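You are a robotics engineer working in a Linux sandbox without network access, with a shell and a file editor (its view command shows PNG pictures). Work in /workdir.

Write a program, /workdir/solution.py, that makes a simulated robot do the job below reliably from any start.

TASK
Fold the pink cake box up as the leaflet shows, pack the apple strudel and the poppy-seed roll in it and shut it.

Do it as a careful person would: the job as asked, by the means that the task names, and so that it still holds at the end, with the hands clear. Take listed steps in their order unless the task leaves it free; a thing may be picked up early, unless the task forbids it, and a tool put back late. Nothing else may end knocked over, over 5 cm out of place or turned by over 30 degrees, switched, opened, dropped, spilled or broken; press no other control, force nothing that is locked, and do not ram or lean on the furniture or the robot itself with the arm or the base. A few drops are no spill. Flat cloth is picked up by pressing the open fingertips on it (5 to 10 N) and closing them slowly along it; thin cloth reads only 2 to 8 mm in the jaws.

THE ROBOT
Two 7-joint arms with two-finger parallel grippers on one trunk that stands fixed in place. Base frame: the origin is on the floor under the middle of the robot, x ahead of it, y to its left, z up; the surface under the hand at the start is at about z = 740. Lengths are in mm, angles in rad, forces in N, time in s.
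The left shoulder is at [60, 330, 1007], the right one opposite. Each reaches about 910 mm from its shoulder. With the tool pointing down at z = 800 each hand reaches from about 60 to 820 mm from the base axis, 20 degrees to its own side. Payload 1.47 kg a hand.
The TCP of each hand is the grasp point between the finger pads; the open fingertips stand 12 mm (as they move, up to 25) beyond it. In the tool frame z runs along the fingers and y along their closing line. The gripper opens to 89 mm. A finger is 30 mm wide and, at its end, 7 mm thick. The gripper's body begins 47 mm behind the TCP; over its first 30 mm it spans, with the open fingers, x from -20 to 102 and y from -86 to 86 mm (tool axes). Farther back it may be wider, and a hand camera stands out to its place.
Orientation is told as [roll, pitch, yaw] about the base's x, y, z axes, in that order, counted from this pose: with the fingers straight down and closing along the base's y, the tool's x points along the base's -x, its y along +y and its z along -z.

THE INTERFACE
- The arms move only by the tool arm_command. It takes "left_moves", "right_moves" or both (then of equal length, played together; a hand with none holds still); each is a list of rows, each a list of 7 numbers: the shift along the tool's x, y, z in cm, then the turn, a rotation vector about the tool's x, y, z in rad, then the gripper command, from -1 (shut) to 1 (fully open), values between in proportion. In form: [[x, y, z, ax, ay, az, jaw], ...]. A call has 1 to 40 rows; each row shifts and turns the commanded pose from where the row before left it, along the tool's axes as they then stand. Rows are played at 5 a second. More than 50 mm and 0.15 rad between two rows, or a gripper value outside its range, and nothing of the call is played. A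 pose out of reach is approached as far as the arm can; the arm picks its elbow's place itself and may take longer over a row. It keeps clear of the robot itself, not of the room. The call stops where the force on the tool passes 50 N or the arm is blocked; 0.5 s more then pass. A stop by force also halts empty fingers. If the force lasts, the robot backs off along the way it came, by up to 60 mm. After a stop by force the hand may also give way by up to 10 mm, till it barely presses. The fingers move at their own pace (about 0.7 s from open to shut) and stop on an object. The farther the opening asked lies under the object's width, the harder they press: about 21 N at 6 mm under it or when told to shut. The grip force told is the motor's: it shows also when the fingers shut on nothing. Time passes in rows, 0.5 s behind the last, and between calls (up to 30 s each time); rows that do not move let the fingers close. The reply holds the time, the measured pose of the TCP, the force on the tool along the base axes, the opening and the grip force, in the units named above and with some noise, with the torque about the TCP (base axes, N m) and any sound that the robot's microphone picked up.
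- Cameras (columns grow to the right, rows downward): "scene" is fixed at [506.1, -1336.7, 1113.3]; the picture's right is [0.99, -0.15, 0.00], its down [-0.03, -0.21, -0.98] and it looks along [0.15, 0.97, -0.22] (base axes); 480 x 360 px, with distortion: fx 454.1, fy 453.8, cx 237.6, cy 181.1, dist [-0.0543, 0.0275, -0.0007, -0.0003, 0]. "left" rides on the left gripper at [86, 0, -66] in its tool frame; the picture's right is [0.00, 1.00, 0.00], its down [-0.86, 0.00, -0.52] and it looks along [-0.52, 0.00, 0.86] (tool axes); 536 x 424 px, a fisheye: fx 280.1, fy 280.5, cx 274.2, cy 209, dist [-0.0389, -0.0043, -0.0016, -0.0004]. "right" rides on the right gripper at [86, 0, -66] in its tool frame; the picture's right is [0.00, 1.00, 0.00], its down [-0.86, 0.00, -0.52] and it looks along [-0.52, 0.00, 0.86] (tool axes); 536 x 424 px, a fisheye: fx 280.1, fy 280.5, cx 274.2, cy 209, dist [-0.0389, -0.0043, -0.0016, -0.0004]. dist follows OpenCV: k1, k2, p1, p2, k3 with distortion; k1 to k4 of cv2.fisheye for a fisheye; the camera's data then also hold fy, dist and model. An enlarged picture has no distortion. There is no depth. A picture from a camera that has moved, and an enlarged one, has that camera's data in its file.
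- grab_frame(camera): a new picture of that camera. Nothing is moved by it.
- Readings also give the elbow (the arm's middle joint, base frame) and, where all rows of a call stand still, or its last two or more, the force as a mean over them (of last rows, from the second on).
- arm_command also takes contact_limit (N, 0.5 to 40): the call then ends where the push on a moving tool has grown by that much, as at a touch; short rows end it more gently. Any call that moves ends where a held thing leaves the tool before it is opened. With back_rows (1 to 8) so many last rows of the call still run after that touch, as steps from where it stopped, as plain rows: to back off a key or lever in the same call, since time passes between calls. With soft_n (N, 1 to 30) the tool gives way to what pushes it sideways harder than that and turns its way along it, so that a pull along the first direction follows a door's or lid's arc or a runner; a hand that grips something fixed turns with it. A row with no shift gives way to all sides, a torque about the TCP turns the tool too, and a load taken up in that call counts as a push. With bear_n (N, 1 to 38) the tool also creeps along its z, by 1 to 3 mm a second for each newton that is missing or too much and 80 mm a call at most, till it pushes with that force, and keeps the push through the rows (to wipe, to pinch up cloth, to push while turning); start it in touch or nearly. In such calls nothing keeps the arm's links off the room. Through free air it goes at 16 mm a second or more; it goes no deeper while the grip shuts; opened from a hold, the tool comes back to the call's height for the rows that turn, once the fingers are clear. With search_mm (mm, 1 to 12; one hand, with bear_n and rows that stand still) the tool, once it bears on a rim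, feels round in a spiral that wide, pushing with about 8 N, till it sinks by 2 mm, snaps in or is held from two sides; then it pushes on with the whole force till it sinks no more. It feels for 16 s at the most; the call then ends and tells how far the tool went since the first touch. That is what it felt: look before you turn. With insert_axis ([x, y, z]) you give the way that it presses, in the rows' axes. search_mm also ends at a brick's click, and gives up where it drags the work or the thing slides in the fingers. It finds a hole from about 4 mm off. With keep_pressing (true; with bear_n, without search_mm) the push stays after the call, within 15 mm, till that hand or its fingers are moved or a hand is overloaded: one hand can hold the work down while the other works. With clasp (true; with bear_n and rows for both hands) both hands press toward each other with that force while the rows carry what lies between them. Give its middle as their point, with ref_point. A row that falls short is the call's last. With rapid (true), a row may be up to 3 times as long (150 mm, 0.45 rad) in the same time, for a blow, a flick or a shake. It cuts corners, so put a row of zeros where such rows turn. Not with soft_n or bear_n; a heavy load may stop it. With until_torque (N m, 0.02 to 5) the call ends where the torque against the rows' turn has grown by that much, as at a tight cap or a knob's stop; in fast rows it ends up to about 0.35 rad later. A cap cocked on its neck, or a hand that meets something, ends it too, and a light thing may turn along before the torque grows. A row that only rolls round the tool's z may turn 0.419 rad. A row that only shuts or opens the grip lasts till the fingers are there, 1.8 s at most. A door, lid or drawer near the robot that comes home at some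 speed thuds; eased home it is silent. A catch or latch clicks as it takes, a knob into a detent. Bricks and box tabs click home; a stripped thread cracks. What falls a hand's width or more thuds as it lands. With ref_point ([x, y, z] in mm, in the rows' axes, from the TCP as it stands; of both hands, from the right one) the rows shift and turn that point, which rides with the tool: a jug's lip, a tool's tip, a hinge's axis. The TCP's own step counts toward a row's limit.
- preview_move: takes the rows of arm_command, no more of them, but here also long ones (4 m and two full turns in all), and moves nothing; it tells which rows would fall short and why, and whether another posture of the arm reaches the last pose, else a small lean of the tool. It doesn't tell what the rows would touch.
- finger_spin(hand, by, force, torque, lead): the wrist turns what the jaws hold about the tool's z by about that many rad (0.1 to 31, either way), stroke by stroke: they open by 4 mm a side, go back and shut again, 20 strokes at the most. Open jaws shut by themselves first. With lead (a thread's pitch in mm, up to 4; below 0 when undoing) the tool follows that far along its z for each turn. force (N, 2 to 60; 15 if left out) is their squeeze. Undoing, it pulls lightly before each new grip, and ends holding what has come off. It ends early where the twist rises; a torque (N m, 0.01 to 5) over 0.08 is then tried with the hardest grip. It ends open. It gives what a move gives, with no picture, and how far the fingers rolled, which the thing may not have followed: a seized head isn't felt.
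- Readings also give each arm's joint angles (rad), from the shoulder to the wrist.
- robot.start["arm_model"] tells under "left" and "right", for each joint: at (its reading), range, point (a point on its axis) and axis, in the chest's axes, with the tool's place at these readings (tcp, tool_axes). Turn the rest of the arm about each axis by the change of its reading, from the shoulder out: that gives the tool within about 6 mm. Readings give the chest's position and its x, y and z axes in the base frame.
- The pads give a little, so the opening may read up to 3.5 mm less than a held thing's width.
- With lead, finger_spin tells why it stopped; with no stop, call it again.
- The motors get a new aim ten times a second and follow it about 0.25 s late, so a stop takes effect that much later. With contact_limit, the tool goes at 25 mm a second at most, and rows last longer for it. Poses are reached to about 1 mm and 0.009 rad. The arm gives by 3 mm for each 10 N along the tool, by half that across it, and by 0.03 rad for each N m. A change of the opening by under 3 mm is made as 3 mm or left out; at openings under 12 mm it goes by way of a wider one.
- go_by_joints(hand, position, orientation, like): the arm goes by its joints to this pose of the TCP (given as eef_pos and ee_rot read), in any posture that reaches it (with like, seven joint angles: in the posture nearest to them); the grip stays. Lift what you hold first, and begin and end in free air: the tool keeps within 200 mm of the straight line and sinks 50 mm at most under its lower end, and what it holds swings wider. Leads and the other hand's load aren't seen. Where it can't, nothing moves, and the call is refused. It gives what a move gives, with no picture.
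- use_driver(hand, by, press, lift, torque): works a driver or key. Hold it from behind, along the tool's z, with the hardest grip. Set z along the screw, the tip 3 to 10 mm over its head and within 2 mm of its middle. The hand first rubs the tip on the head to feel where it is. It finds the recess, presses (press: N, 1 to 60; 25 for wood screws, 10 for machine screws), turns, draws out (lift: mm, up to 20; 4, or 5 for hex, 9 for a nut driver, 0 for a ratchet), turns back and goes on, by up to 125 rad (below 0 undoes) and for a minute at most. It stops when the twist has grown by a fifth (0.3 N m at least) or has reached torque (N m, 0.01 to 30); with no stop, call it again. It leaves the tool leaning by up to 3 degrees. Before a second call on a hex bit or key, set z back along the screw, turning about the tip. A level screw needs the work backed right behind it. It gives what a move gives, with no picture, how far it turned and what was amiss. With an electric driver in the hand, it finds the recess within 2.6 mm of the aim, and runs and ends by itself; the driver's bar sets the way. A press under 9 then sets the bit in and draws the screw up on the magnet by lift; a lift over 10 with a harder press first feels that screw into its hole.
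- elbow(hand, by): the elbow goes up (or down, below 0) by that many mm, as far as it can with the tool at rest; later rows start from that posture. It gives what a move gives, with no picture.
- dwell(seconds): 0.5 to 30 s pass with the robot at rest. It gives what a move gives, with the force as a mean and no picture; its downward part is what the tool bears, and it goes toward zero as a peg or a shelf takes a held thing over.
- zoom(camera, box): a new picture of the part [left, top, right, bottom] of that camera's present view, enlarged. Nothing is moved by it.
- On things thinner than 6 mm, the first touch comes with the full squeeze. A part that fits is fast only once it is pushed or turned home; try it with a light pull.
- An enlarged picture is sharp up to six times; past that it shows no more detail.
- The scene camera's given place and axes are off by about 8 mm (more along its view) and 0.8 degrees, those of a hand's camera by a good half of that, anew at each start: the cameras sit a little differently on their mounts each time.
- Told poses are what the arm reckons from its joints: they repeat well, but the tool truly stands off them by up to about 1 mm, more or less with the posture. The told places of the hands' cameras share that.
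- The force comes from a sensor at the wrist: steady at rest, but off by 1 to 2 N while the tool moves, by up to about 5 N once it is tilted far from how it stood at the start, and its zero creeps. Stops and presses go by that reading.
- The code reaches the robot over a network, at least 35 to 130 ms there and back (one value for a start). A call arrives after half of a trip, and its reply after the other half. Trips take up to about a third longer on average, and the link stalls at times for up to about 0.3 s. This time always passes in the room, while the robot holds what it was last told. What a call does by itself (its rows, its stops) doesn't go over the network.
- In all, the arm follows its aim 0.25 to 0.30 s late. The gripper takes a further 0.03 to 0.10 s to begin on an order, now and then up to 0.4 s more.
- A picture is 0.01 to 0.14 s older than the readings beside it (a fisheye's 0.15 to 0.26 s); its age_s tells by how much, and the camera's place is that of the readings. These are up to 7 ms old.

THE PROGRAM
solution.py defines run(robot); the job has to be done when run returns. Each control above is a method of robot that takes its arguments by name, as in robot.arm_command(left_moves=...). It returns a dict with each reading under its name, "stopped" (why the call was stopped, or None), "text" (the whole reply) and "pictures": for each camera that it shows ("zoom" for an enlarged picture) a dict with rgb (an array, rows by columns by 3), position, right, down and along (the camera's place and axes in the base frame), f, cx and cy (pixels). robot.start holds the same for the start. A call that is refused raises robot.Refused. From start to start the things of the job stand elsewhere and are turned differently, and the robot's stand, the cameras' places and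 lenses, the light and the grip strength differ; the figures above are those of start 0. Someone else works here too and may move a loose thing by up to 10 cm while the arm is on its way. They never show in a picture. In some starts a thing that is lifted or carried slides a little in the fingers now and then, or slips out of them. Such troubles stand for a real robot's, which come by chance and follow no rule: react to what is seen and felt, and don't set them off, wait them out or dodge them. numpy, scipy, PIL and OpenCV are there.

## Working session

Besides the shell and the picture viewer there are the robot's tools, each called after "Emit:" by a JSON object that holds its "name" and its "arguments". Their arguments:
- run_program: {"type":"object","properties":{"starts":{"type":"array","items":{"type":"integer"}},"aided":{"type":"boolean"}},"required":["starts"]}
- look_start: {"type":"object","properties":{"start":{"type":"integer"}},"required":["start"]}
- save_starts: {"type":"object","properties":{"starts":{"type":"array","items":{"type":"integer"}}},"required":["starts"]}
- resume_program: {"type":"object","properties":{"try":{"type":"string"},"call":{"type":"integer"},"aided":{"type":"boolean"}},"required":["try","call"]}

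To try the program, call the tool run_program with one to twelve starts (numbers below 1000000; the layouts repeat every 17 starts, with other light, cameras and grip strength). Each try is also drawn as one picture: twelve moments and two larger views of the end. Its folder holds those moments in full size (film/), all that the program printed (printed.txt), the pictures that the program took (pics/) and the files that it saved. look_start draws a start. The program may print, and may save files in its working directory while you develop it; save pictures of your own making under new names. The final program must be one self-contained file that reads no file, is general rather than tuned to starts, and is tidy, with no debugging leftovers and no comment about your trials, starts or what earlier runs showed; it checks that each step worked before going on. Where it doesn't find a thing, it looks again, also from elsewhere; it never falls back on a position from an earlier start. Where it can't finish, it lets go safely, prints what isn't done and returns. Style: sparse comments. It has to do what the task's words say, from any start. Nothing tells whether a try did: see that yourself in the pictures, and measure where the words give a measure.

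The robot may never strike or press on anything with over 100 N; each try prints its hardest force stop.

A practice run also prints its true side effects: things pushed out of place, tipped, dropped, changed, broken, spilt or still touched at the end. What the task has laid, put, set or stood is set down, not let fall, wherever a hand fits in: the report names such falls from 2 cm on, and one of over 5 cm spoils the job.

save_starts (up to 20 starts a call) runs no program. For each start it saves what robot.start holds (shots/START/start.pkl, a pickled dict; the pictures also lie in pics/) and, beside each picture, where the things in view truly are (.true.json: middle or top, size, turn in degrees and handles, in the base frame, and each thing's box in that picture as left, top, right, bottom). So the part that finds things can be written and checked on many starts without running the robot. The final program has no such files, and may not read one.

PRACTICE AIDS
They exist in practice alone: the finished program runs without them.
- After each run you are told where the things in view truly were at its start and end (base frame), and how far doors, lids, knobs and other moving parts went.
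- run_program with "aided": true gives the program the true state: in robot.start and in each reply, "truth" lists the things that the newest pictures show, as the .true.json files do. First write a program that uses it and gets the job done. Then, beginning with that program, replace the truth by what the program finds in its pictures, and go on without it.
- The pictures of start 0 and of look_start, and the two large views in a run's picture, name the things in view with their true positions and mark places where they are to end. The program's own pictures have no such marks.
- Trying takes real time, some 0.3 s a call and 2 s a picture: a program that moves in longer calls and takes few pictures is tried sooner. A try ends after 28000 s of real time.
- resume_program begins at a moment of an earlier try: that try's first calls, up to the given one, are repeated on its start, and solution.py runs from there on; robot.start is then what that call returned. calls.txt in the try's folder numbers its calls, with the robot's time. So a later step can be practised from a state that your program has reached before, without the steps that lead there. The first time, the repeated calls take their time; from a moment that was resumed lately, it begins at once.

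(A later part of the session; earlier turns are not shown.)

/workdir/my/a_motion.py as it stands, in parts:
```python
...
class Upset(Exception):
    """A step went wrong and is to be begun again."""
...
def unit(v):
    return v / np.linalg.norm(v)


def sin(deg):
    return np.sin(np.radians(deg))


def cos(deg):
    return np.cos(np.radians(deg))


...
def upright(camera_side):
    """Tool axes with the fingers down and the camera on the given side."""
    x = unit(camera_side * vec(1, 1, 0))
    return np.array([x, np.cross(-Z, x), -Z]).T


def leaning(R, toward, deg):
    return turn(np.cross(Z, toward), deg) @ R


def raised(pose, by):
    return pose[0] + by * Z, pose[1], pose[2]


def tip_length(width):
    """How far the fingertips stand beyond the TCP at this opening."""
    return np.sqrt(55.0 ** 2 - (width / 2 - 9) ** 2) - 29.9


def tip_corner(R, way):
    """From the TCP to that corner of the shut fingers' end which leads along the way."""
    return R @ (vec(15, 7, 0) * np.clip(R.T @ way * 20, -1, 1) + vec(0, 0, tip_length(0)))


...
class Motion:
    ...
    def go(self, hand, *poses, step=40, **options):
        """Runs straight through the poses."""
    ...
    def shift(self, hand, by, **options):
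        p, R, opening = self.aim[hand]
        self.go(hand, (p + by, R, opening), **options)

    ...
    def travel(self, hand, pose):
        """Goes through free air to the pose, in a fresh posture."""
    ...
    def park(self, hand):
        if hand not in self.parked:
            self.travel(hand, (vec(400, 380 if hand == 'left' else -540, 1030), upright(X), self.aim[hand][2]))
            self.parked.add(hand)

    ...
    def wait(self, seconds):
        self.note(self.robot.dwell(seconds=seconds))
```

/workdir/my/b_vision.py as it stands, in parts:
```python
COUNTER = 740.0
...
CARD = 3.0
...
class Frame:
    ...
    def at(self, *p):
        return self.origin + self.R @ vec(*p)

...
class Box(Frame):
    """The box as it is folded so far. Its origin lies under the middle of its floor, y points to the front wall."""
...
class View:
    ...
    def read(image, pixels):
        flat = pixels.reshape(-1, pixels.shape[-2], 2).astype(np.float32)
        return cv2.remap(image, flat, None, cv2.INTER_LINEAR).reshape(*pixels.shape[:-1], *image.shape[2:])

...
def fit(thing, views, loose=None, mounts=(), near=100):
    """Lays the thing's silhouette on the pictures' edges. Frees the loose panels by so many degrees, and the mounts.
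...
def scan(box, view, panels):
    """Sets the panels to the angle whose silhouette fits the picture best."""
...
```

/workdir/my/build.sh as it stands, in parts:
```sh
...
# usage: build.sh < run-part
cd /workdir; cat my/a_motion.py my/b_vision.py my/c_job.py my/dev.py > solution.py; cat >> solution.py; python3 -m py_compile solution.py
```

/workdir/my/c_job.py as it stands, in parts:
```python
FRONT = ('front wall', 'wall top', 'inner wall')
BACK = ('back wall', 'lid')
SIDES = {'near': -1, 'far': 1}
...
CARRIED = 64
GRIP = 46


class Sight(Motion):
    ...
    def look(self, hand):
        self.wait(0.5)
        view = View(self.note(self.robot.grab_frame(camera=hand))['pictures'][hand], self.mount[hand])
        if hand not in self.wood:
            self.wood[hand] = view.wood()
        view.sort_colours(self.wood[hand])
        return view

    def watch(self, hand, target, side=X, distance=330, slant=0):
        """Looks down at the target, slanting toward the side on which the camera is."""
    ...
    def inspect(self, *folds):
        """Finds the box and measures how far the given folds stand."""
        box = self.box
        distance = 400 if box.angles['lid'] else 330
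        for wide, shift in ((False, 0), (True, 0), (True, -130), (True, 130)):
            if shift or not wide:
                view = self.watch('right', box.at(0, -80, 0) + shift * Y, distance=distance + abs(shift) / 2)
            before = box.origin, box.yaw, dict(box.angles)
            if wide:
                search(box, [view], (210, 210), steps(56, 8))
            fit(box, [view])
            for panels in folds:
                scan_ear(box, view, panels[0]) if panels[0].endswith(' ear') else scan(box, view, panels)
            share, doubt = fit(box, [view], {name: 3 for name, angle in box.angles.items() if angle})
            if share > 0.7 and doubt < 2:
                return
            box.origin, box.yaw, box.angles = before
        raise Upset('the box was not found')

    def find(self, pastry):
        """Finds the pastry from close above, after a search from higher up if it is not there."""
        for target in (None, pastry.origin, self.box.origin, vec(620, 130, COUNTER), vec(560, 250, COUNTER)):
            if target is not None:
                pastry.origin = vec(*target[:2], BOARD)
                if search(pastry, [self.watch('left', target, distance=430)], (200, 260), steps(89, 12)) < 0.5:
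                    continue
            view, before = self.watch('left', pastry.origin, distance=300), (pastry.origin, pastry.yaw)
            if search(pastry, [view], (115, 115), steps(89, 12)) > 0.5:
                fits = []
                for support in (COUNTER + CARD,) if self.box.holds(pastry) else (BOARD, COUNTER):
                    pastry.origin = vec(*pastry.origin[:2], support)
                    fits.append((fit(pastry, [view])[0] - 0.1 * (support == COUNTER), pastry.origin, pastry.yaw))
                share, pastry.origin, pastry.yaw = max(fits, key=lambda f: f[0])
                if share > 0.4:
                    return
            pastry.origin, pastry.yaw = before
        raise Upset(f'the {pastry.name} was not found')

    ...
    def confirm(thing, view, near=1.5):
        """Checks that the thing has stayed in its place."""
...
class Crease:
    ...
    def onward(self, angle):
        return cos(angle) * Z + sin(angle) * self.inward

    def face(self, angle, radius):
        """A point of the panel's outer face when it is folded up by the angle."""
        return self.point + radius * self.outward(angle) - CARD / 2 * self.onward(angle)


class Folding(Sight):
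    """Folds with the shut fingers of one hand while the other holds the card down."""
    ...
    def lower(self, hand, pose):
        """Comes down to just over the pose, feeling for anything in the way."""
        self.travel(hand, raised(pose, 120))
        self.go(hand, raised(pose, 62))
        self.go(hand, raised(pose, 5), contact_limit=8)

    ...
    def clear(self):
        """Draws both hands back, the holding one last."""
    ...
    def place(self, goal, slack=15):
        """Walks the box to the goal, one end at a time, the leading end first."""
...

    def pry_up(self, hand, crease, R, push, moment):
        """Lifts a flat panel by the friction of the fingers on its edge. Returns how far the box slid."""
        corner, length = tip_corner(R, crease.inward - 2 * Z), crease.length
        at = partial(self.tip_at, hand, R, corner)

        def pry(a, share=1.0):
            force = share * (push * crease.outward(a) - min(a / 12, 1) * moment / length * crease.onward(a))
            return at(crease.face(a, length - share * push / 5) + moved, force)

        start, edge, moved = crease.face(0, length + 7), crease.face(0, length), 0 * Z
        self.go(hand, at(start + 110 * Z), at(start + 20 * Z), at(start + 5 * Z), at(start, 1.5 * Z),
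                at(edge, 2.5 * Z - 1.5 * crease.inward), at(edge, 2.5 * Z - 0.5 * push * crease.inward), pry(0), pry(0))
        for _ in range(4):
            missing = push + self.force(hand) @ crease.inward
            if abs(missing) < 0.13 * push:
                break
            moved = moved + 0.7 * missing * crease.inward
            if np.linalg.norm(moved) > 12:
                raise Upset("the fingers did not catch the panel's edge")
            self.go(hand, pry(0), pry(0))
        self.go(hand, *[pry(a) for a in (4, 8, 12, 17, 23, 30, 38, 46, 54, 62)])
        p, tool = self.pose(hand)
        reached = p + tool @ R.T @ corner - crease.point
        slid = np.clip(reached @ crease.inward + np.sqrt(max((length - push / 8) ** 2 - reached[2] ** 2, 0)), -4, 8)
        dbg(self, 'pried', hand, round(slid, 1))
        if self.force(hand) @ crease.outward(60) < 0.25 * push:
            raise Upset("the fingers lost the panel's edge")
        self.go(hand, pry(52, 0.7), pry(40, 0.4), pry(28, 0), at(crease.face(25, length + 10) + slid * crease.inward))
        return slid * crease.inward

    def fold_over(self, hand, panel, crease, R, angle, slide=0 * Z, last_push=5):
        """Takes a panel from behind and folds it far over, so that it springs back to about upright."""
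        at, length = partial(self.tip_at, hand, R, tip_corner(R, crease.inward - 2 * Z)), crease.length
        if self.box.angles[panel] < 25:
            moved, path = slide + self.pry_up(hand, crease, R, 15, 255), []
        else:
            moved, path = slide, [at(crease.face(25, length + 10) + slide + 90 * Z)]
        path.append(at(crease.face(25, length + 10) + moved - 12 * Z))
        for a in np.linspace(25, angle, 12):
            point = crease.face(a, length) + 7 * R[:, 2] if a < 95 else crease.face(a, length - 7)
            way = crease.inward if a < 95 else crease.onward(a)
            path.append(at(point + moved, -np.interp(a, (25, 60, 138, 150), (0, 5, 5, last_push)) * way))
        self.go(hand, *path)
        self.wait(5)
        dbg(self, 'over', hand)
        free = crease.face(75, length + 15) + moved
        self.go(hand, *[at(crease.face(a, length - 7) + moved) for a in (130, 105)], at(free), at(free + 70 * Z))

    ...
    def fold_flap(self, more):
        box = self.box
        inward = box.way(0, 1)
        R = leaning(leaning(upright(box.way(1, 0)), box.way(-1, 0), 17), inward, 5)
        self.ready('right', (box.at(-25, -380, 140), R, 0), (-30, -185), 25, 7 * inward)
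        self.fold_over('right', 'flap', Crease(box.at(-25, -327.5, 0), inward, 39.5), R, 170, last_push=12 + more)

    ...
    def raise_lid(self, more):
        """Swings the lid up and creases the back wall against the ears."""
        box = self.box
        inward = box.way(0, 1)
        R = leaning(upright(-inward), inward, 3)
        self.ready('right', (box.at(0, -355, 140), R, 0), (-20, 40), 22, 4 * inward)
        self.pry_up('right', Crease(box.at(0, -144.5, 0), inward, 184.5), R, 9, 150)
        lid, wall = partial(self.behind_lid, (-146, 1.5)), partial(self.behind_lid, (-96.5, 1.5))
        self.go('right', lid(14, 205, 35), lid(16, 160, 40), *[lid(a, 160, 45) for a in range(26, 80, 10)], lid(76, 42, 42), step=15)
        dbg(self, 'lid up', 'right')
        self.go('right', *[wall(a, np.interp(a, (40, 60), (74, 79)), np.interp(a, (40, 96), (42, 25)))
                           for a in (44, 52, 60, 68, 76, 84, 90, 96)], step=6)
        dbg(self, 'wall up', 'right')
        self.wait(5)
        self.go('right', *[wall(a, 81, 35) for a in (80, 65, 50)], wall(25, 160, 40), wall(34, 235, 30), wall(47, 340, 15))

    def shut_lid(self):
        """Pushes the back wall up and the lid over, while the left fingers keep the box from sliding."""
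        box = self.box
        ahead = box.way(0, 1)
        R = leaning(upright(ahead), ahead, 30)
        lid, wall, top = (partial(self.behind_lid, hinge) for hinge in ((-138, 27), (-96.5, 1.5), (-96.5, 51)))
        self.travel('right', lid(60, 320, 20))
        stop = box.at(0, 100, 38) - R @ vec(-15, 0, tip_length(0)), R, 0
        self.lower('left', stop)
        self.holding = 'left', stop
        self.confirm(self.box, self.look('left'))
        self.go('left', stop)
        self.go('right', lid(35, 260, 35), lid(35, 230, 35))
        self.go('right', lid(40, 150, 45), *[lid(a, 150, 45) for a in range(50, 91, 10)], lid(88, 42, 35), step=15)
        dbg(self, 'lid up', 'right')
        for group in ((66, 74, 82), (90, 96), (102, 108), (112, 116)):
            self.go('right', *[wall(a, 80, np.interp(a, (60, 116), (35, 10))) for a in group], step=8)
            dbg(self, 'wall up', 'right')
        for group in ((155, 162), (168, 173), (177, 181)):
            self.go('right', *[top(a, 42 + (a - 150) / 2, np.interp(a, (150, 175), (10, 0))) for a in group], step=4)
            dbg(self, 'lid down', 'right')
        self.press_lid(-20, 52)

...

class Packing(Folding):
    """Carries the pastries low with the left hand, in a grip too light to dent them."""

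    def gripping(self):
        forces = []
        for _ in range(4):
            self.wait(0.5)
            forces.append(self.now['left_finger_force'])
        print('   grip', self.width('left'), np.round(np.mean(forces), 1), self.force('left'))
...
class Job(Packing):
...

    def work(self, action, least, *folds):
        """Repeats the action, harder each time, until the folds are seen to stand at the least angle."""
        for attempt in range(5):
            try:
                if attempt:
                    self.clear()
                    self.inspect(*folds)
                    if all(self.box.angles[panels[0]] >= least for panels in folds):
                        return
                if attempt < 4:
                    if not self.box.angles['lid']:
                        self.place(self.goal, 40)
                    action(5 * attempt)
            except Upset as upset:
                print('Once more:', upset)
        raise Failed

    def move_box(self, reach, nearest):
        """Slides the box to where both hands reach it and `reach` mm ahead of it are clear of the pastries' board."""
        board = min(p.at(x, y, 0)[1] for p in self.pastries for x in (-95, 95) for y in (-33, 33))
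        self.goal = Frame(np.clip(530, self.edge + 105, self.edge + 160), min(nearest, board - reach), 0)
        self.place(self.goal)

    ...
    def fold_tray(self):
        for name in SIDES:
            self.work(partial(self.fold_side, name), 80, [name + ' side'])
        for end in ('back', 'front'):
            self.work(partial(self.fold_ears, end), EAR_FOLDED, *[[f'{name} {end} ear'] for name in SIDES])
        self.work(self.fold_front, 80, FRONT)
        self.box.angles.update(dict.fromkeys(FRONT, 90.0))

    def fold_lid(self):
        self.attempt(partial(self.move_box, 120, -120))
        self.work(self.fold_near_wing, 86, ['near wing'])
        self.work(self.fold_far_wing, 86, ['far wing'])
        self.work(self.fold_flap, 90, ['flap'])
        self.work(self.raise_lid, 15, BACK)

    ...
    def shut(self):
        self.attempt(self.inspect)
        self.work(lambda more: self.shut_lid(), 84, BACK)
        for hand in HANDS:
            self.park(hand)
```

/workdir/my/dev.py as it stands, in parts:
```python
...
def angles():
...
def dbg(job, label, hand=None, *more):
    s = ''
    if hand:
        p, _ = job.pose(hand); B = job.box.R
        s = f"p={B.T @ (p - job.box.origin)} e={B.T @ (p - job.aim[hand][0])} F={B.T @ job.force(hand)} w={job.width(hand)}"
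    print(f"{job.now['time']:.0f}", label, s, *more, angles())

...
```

View /workdir/my/m.png

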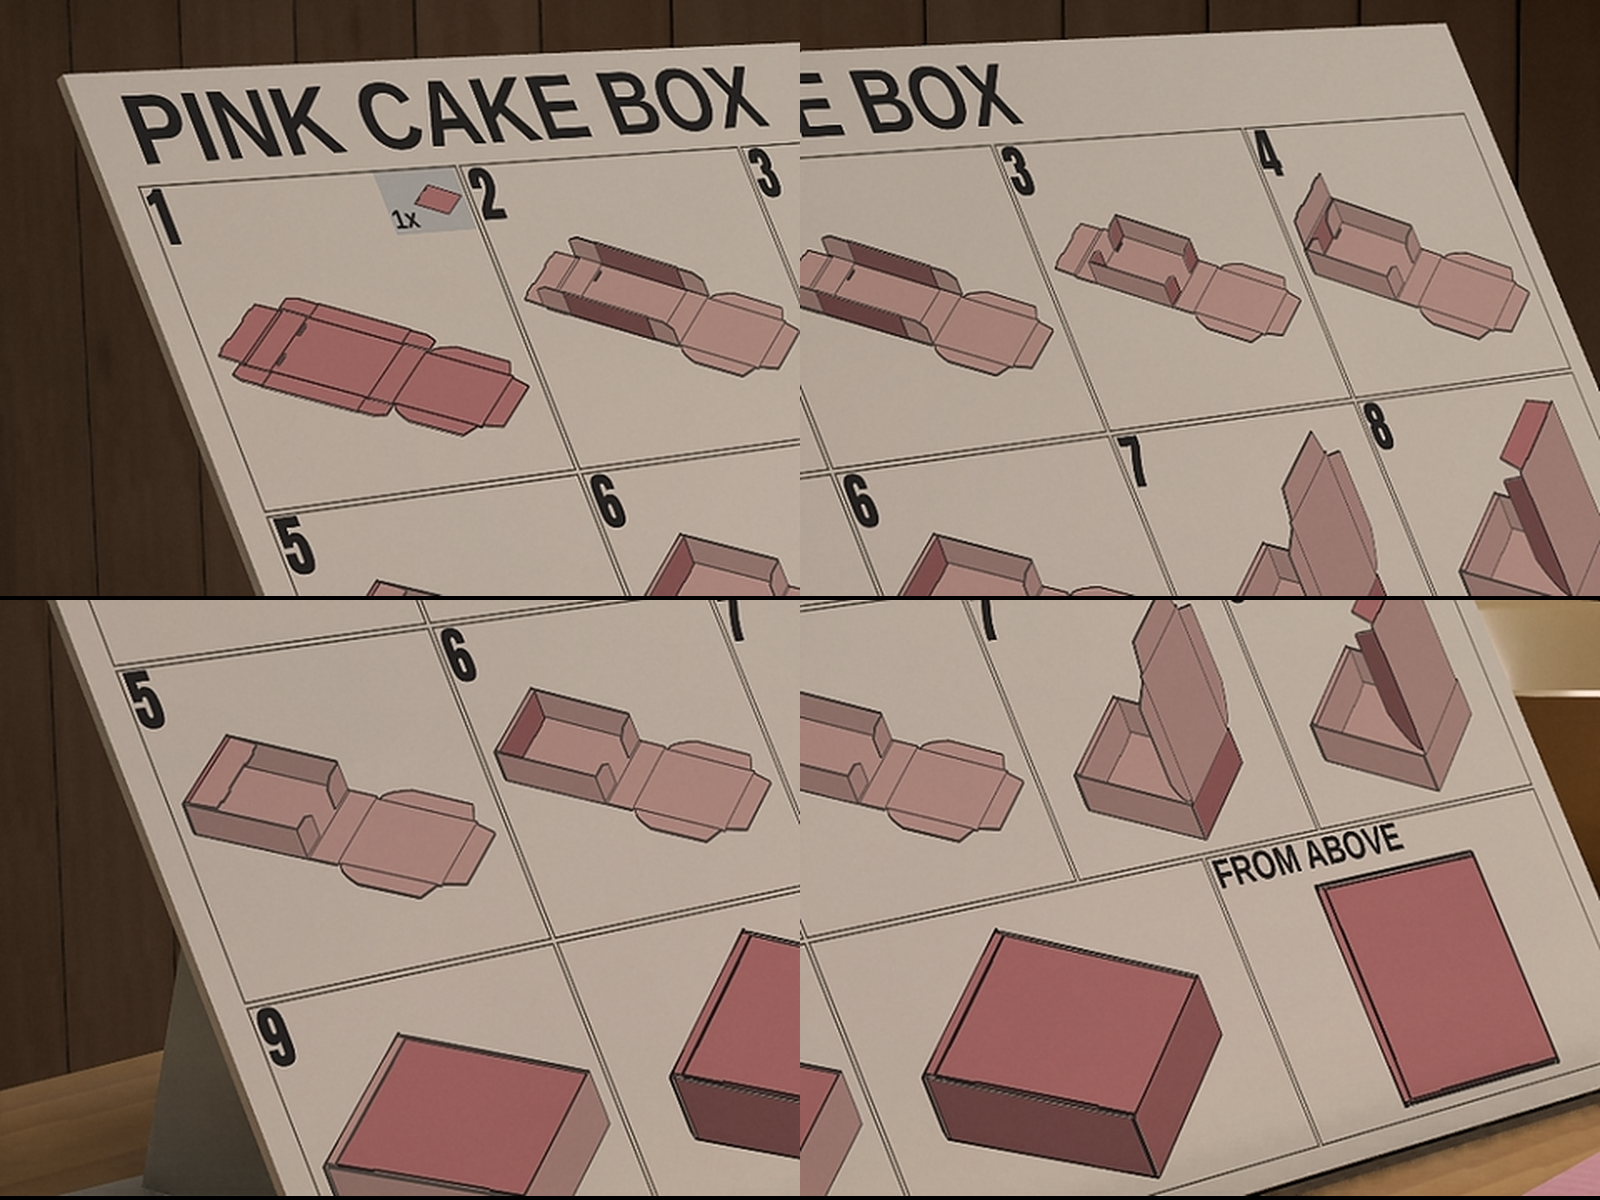

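```bash
cd /workdir; python3 - <<'EOF'
s=open('my/c_job.py').read()
s=s.replace("BACK = ('back wall', 'lid')","BACK = ('lid', 'back wall')")
# pry: start gap
s=s.replace("def pry_up(self, hand, crease, R, push, moment):","def pry_up(self, hand, crease, R, push, moment, gap=7):")
s=s.replace("start, edge, moved = crease.face(0, length + 7), crease.face(0, length), 0 * Z","start, edge, moved = crease.face(0, length + gap), crease.face(0, length), 0 * Z")
s=s.replace("""at(start + 5 * Z), at(start, 1.5 * Z),
""","""at(start + 5 * Z), at(crease.face(0, length + 7), 1.5 * Z),
""")
s=s.replace("R, 9, 150)","R, 10, 150, 28)")
a=s.index("        if self.box.angles[panel] < 25:"); b=s.index("        self.go(hand, *path)\n        self.wait(5)")
s=s[:a]+'''        behind = crease.face(25, length + 10) + slide
        if self.box.angles[panel] < 18:
            moved, path = slide + self.pry_up(hand, crease, R, 15, 255), []
        else:
            moved, path = slide + 2 * crease.inward, [at(behind + 90 * Z)]
        path += [at(behind + moved - slide - 15 * Z)] * 2
        for a in (22, 28, 35, 43, *np.linspace(52, angle, 10)):
            point = crease.face(a, length) + np.interp(a, (22, 52), (10, 7)) * R[:, 2] if a < 95 else crease.face(a, length - 7)
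            way = crease.inward if a < 95 else crease.onward(a)
            path.append(at(point + moved, -np.interp(a, (22, 35, 138, 150), (3, 5, 5, last_push)) * way))
'''+s[b:]
s=s.replace("for a in (130, 105)], at(free)","for a in (angle - 25, 105)], at(free)")
s=s.replace("R, 170, last_push=12 + more)","R, 130 + more)")
s=s.replace("self.work(self.fold_flap, 90, ['flap'])","self.work(self.fold_flap, 62, ['flap'])")
a=s.index("    def shut_lid(self):"); b=s.index("class Packing(Folding):")
s=s[:a]+'''    def lower_lid(self):
        """Pushes the back wall up and the lid over until the wings are in, while the left fingers keep the box from sliding."""
        box = self.box
        ahead = box.way(0, 1)
        R = leaning(upright(box.way(1, 0)), ahead, 30)
        lid, wall, top = (partial(self.behind_lid, hinge) for hinge in ((-138, 27), (-96.5, 1.5), (-96.5, 51)))
        self.travel('right', lid(60, 320, 20))
        stop = box.at(0, 99, 38) - tip_corner(R, -ahead), R, 0
        self.lower('left', raised(stop, 0))
        self.confirm(self.box, self.look('left'))
        self.go('left', stop)
        self.go('right', lid(35, 260, 35), lid(35, 230, 35))
        self.go('right', lid(40, 150, 45), *[lid(a, 150, 45) for a in range(50, 91, 10)], lid(88, 42, 35), step=15)
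        dbg(self, 'lid up', 'right')
        self.go('right', *[wall(a, 80, np.interp(a, (60, 116), (35, 10))) for a in (66, 74, 82, 90, 96, 102, 108, 112, 116)], step=8)
        dbg(self, 'wall up', 'right')
        self.go('right', top(152, 43, 10), top(158, 46, 10), step=4)
        dbg(self, 'lid down', 'right')

    def fork(self, ajar, bend):
        """The left fingers astride the flap's crease: one tip on the lid, the other on the flap."""
        lid, flap = self.box.way(0, cos(ajar)) + sin(ajar) * Z, self.box.way(0, cos(bend - ajar)) - sin(bend - ajar) * Z
        hinge = self.box.way(1, 0)
        on_flap = 24 * flap + CARD / 2 * np.cross(hinge, flap)
        on_lid = CARD / 2 * np.cross(hinge, lid)
        along = (on_flap - on_lid) @ lid
        on_lid += (along - np.sqrt(FORK ** 2 - (on_flap - on_lid) @ (on_flap - on_lid) + along ** 2)) * lid
        across = unit(on_lid - on_flap)
        R = np.array([hinge, across, np.cross(hinge, across)]).T
        return self.box.at(0, -96.5, 49.5) + 183 * lid + (on_lid + on_flap) / 2 - tip_length(FORK) * R[:, 2], R, FORK

    def tuck_flap(self):
        """The left hand takes the lid over and tucks the flap in, while the right one backs the box."""
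        ahead, bend = self.box.way(0, 1), min(50, self.box.angles['flap'] - 20)
        self.shift('left', 45 * ahead + 70 * Z)
        self.go('left', raised(self.fork(30, bend), 50))
        self.go('left', *[self.fork(ajar, bend) for ajar in (30, 26, 22, 18)], step=10)
        dbg(self, 'forked', 'left')
        wall = partial(self.behind_lid, (-96.5, 1.5))
        self.go('right', wall(95, 90, 15), wall(75, 70, 25), wall(70, 42, 25), wall(86, 40, 25), step=10)
        dbg(self, 'backed', 'right')
        self.go('left', *[self.fork(18, b) for b in np.linspace(bend, 110, 8)])
        dbg(self, 'bent', 'left')
        self.go('left', *[self.fork(ajar, 110) for ajar in (16, 14, 12, 10.5, 9.5)])
        dbg(self, 'tucked', 'left')
        self.go('left', *[self.fork(9.5, b) for b in (95, 80, 65)], raised(self.fork(9.5, 50), 30))
        dbg(self, 'free', 'left')

    def shut_lid(self, more):
        box = self.box
        R = leaning(upright(box.way(1, 0)), box.way(0, 1), 15)
        press = partial(self.tip_at, 'left', R, tip_corner(R, -Z))
        if box.angles['lid'] < 78:
            self.lower_lid()
            self.tuck_flap()
        else:
            self.park('right')
            self.travel('left', press(box.at(0, 60, 170)))
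        self.go('left', press(box.at(0, 60, 105)))
        self.go('left', press(box.at(0, 60, 80)), *[press(box.at(0, 62, 49.5), (4 + more / 2) * Z)] * 2, step=6)
        self.wait(20)
        dbg(self, 'pressed', 'left')
        self.go('left', press(box.at(0, 62, 60)), step=4)
        dbg(self, 'released', 'left')
        self.shift('right', 15 * box.way(0, -1))
        dbg(self, 'unbacked', 'right')


'''+s[b:]
s=s.replace("self.lower('left', raised(stop, 0))","self.lower('left', stop)")
s=s.replace("GRIP = 46\n","GRIP = 46\nFORK = 36\n")
s=s.replace('''            if share > 0.7 and doubt < 2:
                return
''','''            if share > 0.7 and doubt < 2:
                return self.inspect_lid() if box.angles['lid'] > 72 else None
''')
s=s.replace('''    def find(self, pastry):''','''    def inspect_lid(self):
        """A lid that stands a little ajar shows only in a flat view."""
        box = self.box
        view = self.watch('right', box.at(0, 0, 30), box.way(0, -1), 330, 58)
        box.angles.update({'back wall': 90.0, 'flap': 90.0})
        scan(box, view, ['lid'])
        if fit(box, [view], {'lid': 3}, near=3)[0] < 0.6:
            raise Upset('the lid was not made out')

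    def find(self, pastry):''')
a=s.index("    def work(self"); b=s.index("    def move_box(")
s=s[:a]+'''    def work(self, action, least, *folds):
        """Repeats the action until the folds are seen to stand at the least angle, harder where they fell a little short."""
        more = 0
        for attempt in range(6):
            try:
                if attempt:
                    self.clear()
                    self.inspect(*folds)
                    short = least - min(self.box.angles[panels[0]] for panels in folds)
                    if short <= 0:
                        return
                    more += 5 * (short < 15)
                if attempt < 5:
                    if not self.box.angles['lid']:
                        self.place(self.goal, 40)
                    action(more)
            except Upset as upset:
                print('Once more:', upset)
        raise Failed

'''+s[b:]
s=s.replace("        self.box.angles.update(dict.fromkeys(FRONT, 90.0))","        self.box.angles.update(dict.fromkeys((*FRONT, 'near side', 'far side', 'near front ear', 'far front ear'), 90.0))")
s=s.replace("self.work(lambda more: self.shut_lid(), 84, BACK)","self.work(self.shut_lid, 87, BACK)")
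open('my/c_job.py','w').write(s)
EOF
python3 - <<'EOF'
exec(open('/workdir/my/a_motion.py').read()+open('/workdir/my/b_vision.py').read()+open('/workdir/my/c_job.py').read())
np.set_printoptions(precision=1,suppress=True)
class J: box=Box(0,0,0)
for a,b in ((30,50),(18,50),(18,80),(18,110),(13,110),(9.5,110),(9.5,80),(9.5,50)):
    p,R,w=Folding.fork(J,a,b); T=p+tip_length(w)*R[:,2]-COUNTER*Z
    print(a,b,'back',T+w/2*R[:,1],'front',T-w/2*R[:,1],'outer',T-(w/2+7)*R[:,1],'z',R[:,2].round(2), np.linalg.det(R).round(2))
print(upright(X))
EOF
```

```text
30 50 back [  0.   49.1 135.3] front [  0.   85.  134.2] outer [  0.  92. 134.] z [ 0. -0. -1.] 1.0
18 50 back [  0.   63.7 103.1] front [ 0.  98.7 94.6] outer [  0.  105.5  92.9] z [ 0.  -0.2 -1. ] 1.0
18 80 back [  0.   57.7 101.2] front [ 0.  90.1 85.6] outer [ 0.  96.4 82.5] z [ 0.  -0.4 -0.9] 1.0
18 110 back [ 0.  45.6 97.2] front [ 0.  78.2 82. ] outer [ 0.  84.5 79.1] z [ 0.  -0.4 -0.9] 1.0
13 110 back [ 0.  49.2 84.7] front [ 0.  80.4 66.7] outer [ 0.  86.4 63.2] z [ 0.  -0.5 -0.9] 1.0
9.5 110 back [ 0.  51.1 75.7] front [ 0.  81.1 55.8] outer [ 0.  86.9 52. ] z [ 0.  -0.6 -0.8] 1.0
9.5 80 back [ 0.  63.6 77.8] front [ 0.  93.4 57.6] outer [ 0.  99.2 53.6] z [ 0.  -0.6 -0.8] 1.0
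9.5 50 back [ 0.  69.9 78.9] front [  0.  103.2  65.3] outer [  0.  109.7  62.6] z [ 0.  -0.4 -0.9] 1.0
[[ 1.  0. -0.]
 [ 0. -1. -0.]
 [ 0.  0. -1.]]
```

```bash
cd /workdir; ls; wc -l my/*.py; cat my/full.py; cat my/a_motion.py
```

```text
__pycache__
my
pics
runs
shots
solution.py
start0
   203 my/a_motion.py
   301 my/b_vision.py
   640 my/c_job.py
   164 my/c_job_old.py
   294 my/c_job_v2.py
    22 my/cam.py
     8 my/data.py
    90 my/dev.py
     8 my/full.py
    18 my/geo.py
    35 my/kin.py
    27 my/lay.py
   140 my/lib0.py
   140 my/lib0_old.py
    13 my/mont.py
    29 my/r1.py
     8 my/state.py
    18 my/t1.py
    26 my/t2.py
    27 my/t3.py
     6 my/t4.py
    24 my/t5.py
    11 my/t6.py
    34 my/vis.py
  2286 total
def run(robot):
    job=make(robot)
    job.attempt(job.lay_out); save_state(job,'laid')
    print('edge',job.edge,'goal',job.goal.origin, job.now['time'])
    job.fold_tray(); save_state(job,'tray')
    job.fold_lid(); save_state(job,'lid')
    job.pack_all(); save_state(job,'packed')
    job.shut()
from functools import partial

import cv2
import numpy as np
from scipy import ndimage
from scipy.optimize import least_squares
from scipy.spatial.transform import Rotation as Rot

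X, Y, Z = np.eye(3)
DOWN = np.diag([-1.0, 1.0, -1.0])
HANDS = ('left', 'right')
OTHER = {'left': 'right', 'right': 'left'}
JOINT_GIVE = np.array([0.2, 0.7, 2.0, 1.0, 5.7, 3.6, 0.0]) * 1e-6


class Upset(Exception):
    """A step went wrong and is to be begun again."""


class Failed(Exception):
    """The job cannot be finished."""


def vec(*v):
    return np.array(v, float)


def unit(v):
    return v / np.linalg.norm(v)


def sin(deg):
    return np.sin(np.radians(deg))


def cos(deg):
    return np.cos(np.radians(deg))


def turn(axis, deg):
    return Rot.from_rotvec(np.radians(deg) * unit(axis)).as_matrix()


def upright(camera_side):
    """Tool axes with the fingers down and the camera on the given side."""
    x = unit(camera_side * vec(1, 1, 0))
    return np.array([x, np.cross(-Z, x), -Z]).T


def leaning(R, toward, deg):
    return turn(np.cross(Z, toward), deg) @ R


def raised(pose, by):
    return pose[0] + by * Z, pose[1], pose[2]


def tip_length(width):
    """How far the fingertips stand beyond the TCP at this opening."""
    return np.sqrt(55.0 ** 2 - (width / 2 - 9) ** 2) - 29.9


def tip_corner(R, way):
    """From the TCP to that corner of the shut fingers' end which leads along the way."""
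    return R @ (vec(15, 7, 0) * np.clip(R.T @ way * 20, -1, 1) + vec(0, 0, tip_length(0)))


class Arm:
    """Kinematics of one arm, to ask for postures that are far from the joints' ends."""

    def __init__(self, model, chest):
        self.zero = np.array(model['at'])
        self.points = np.array(model['point']) + chest
        self.axes = np.array([unit(np.array(a, float)) for a in model['axis']])
        self.tcp = np.array(model['tcp']) + chest
        self.tool = Rot.from_matrix(np.array(model['tool_axes']).T).as_matrix()
        self.shoulder = self.points[0]

    def forward(self, q):
        R, t, points, axes = np.eye(3), np.zeros(3), [], []
        for point, axis, angle in zip(self.points, self.axes, q - self.zero):
            points.append(R @ point + t)
            axes.append(R @ axis)
            E = cv2.Rodrigues(axis * angle)[0]
            t, R = t + R @ (point - E @ point), R @ E
        return R @ self.tcp + t, R @ self.tool, np.array(points), np.array(axes)

    def posture(self, p, R):
        wrist = p - 247 * R[:, 2] - self.shoulder
        heading, sign = np.arctan2(wrist[1], wrist[0]), np.sign(self.axes[0, 2])
        roll = (heading - np.arctan2(R[1, 0], R[0, 0]) + np.pi) % (2 * np.pi) - np.pi
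        q = vec(sign * heading, 0.3, 0, 1.5, 0, 1.2, sign * roll)
        for i in range(50):
            at, tool, points, axes = self.forward(q)
            error = np.r_[(p - at) / 300, cv2.Rodrigues(R @ tool.T)[0].ravel()]
            J = np.vstack([np.cross(axes, at - points).T / 300, axes.T])
            inverse = J.T @ np.linalg.inv(J @ J.T + 1e-4 * np.eye(6))
            step = inverse @ error
            if i < 38:
                step -= (np.eye(7) - inverse @ J) @ (q * vec(0, 0, 0.4, 0, 0.2, 0, 0))
            q += step * min(1, 0.4 / (np.abs(step).max() + 1e-9))
        return q


class Motion:
    """Moves the hands through poses (position, tool axes, opening) given in the base frame."""

    def __init__(self, robot):
        self.robot, self.now = robot, robot.start
        chest = np.array(robot.start['chest position'], float)
        self.arm = {h: Arm(robot.start['arm_model'][h], chest) for h in HANDS}
        self.aim = {h: (*self.pose(h), min(self.width(h), 89)) for h in HANDS}
        self.last, self.parked = 'left', set()

    def note(self, reply):
        if 'left_eef_pos' in reply:
            self.now = reply
        return reply

    def pose(self, hand):
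        R = Rot.from_euler('xyz', self.now[hand + '_ee_rot']).as_matrix() @ DOWN
        return np.array(self.now[hand + '_eef_pos'], float), R

    def width(self, hand):
        return self.now[hand + '_gripper_width']

    def force(self, hand):
        return np.array(self.now[hand + '_ft_force'], float)

    def sync(self, hand):
        self.aim[hand] = (*self.pose(hand), self.aim[hand][2])

    def against(self, hand, pose, force):
        """What to ask for, so that the arm stands at the pose while the force bears on the fingertips."""
        p, R, opening = pose
        at, _, points, axes = self.arm[hand].forward(np.array(self.now[hand + '_joint angles']))
        J = np.vstack([np.cross(axes, at - points).T, axes.T])
        give = J @ (JOINT_GIVE * (J.T @ np.r_[force, np.cross(24 * R[:, 2], force)]))
        shift = give[:3] + 0.06 * force + 0.3 * R[:, 2] * (R[:, 2] @ force)
        return p - shift, Rot.from_rotvec(-give[3:]).as_matrix() @ R, opening

    def go(self, hand, *poses, step=40, **options):
        """Runs straight through the poses."""
        p, R, width = self.aim[hand]
        rows = []
        for target, tool, opening in poses:
            spin = Rot.from_matrix(R.T @ tool).as_rotvec()
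            n = int(np.ceil(max(np.linalg.norm(target - p) / step, np.linalg.norm(spin) / 0.13, 1e-9)))
            for i in range(1, n + 1):
                jaw = np.clip((width + (opening - width) * i / n) / 44.5 - 1, -1, 1)
                rows.append([float(v) for v in (*(R.T @ (target - p) / n / 10), *(spin / n), jaw)])
                R = R @ Rot.from_rotvec(spin / n).as_matrix()
            p, R, width = target, tool, opening
        self.aim[hand], self.last = (p, R, width), hand
        self.parked.discard(hand)
        for i in range(0, len(rows), 40):
            reply = self.note(self.robot.arm_command(**{hand + '_moves': rows[i:i + 40]}, **options))
            if reply['stopped'] or 'approached as far as' in reply['text']:
                self.sync(hand)
                if reply['stopped'] or np.linalg.norm(self.aim[hand][0] - p) > 12:
                    raise Upset(reply['stopped'] or f'the {hand} hand fell short of a pose')

    def shift(self, hand, by, **options):
        p, R, opening = self.aim[hand]
        self.go(hand, (p + by, R, opening), **options)

    def jaws(self, hand, opening):
        p, R, _ = self.aim[hand]
        self.go(hand, *[(p, R, opening)] * 2)

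    def travel(self, hand, pose):
        """Goes through free air to the pose, in a fresh posture."""
        p, R, opening = pose
        self.parked.discard(hand)
        try:
            self.note(self.robot.go_by_joints(hand=hand, position=p.tolist(), like=self.arm[hand].posture(p, R).tolist(),
                                              orientation=Rot.from_matrix(R @ DOWN).as_euler('xyz').tolist()))
        except self.robot.Refused as refusal:
            raise Upset(str(refusal))
        if self.now['stopped']:
            self.sync(hand)
            raise Upset(self.now['stopped'])
        self.aim[hand] = p, R, self.aim[hand][2]
        if abs(opening - self.aim[hand][2]) > 1:
            self.jaws(hand, opening)

    def park(self, hand):
        if hand not in self.parked:
            self.travel(hand, (vec(400, 380 if hand == 'left' else -540, 1030), upright(X), self.aim[hand][2]))
            self.parked.add(hand)

    def lean_needed(self, hand, point, upright_reach=680):
        """The way to the shoulder, and by how much the tool must lean that way to reach the point."""
        way = (self.arm[hand].shoulder - point) * vec(1, 1, 0)
        return unit(way), float(np.degrees(np.arcsin(np.clip((np.linalg.norm(way) - upright_reach) / 271, 0, 0.82))))

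    def lean_along(self, hand, point, way, least=0):
        """By how much the tool must lean along the way to reach the point."""
        offset = (point - self.arm[hand].shoulder) * vec(1, 1, 0)
        return next((a for a in range(least, 40) if np.linalg.norm(offset + 271 * sin(a) * way) < 660), 40)

    def wait(self, seconds):
        self.note(self.robot.dwell(seconds=seconds))
```

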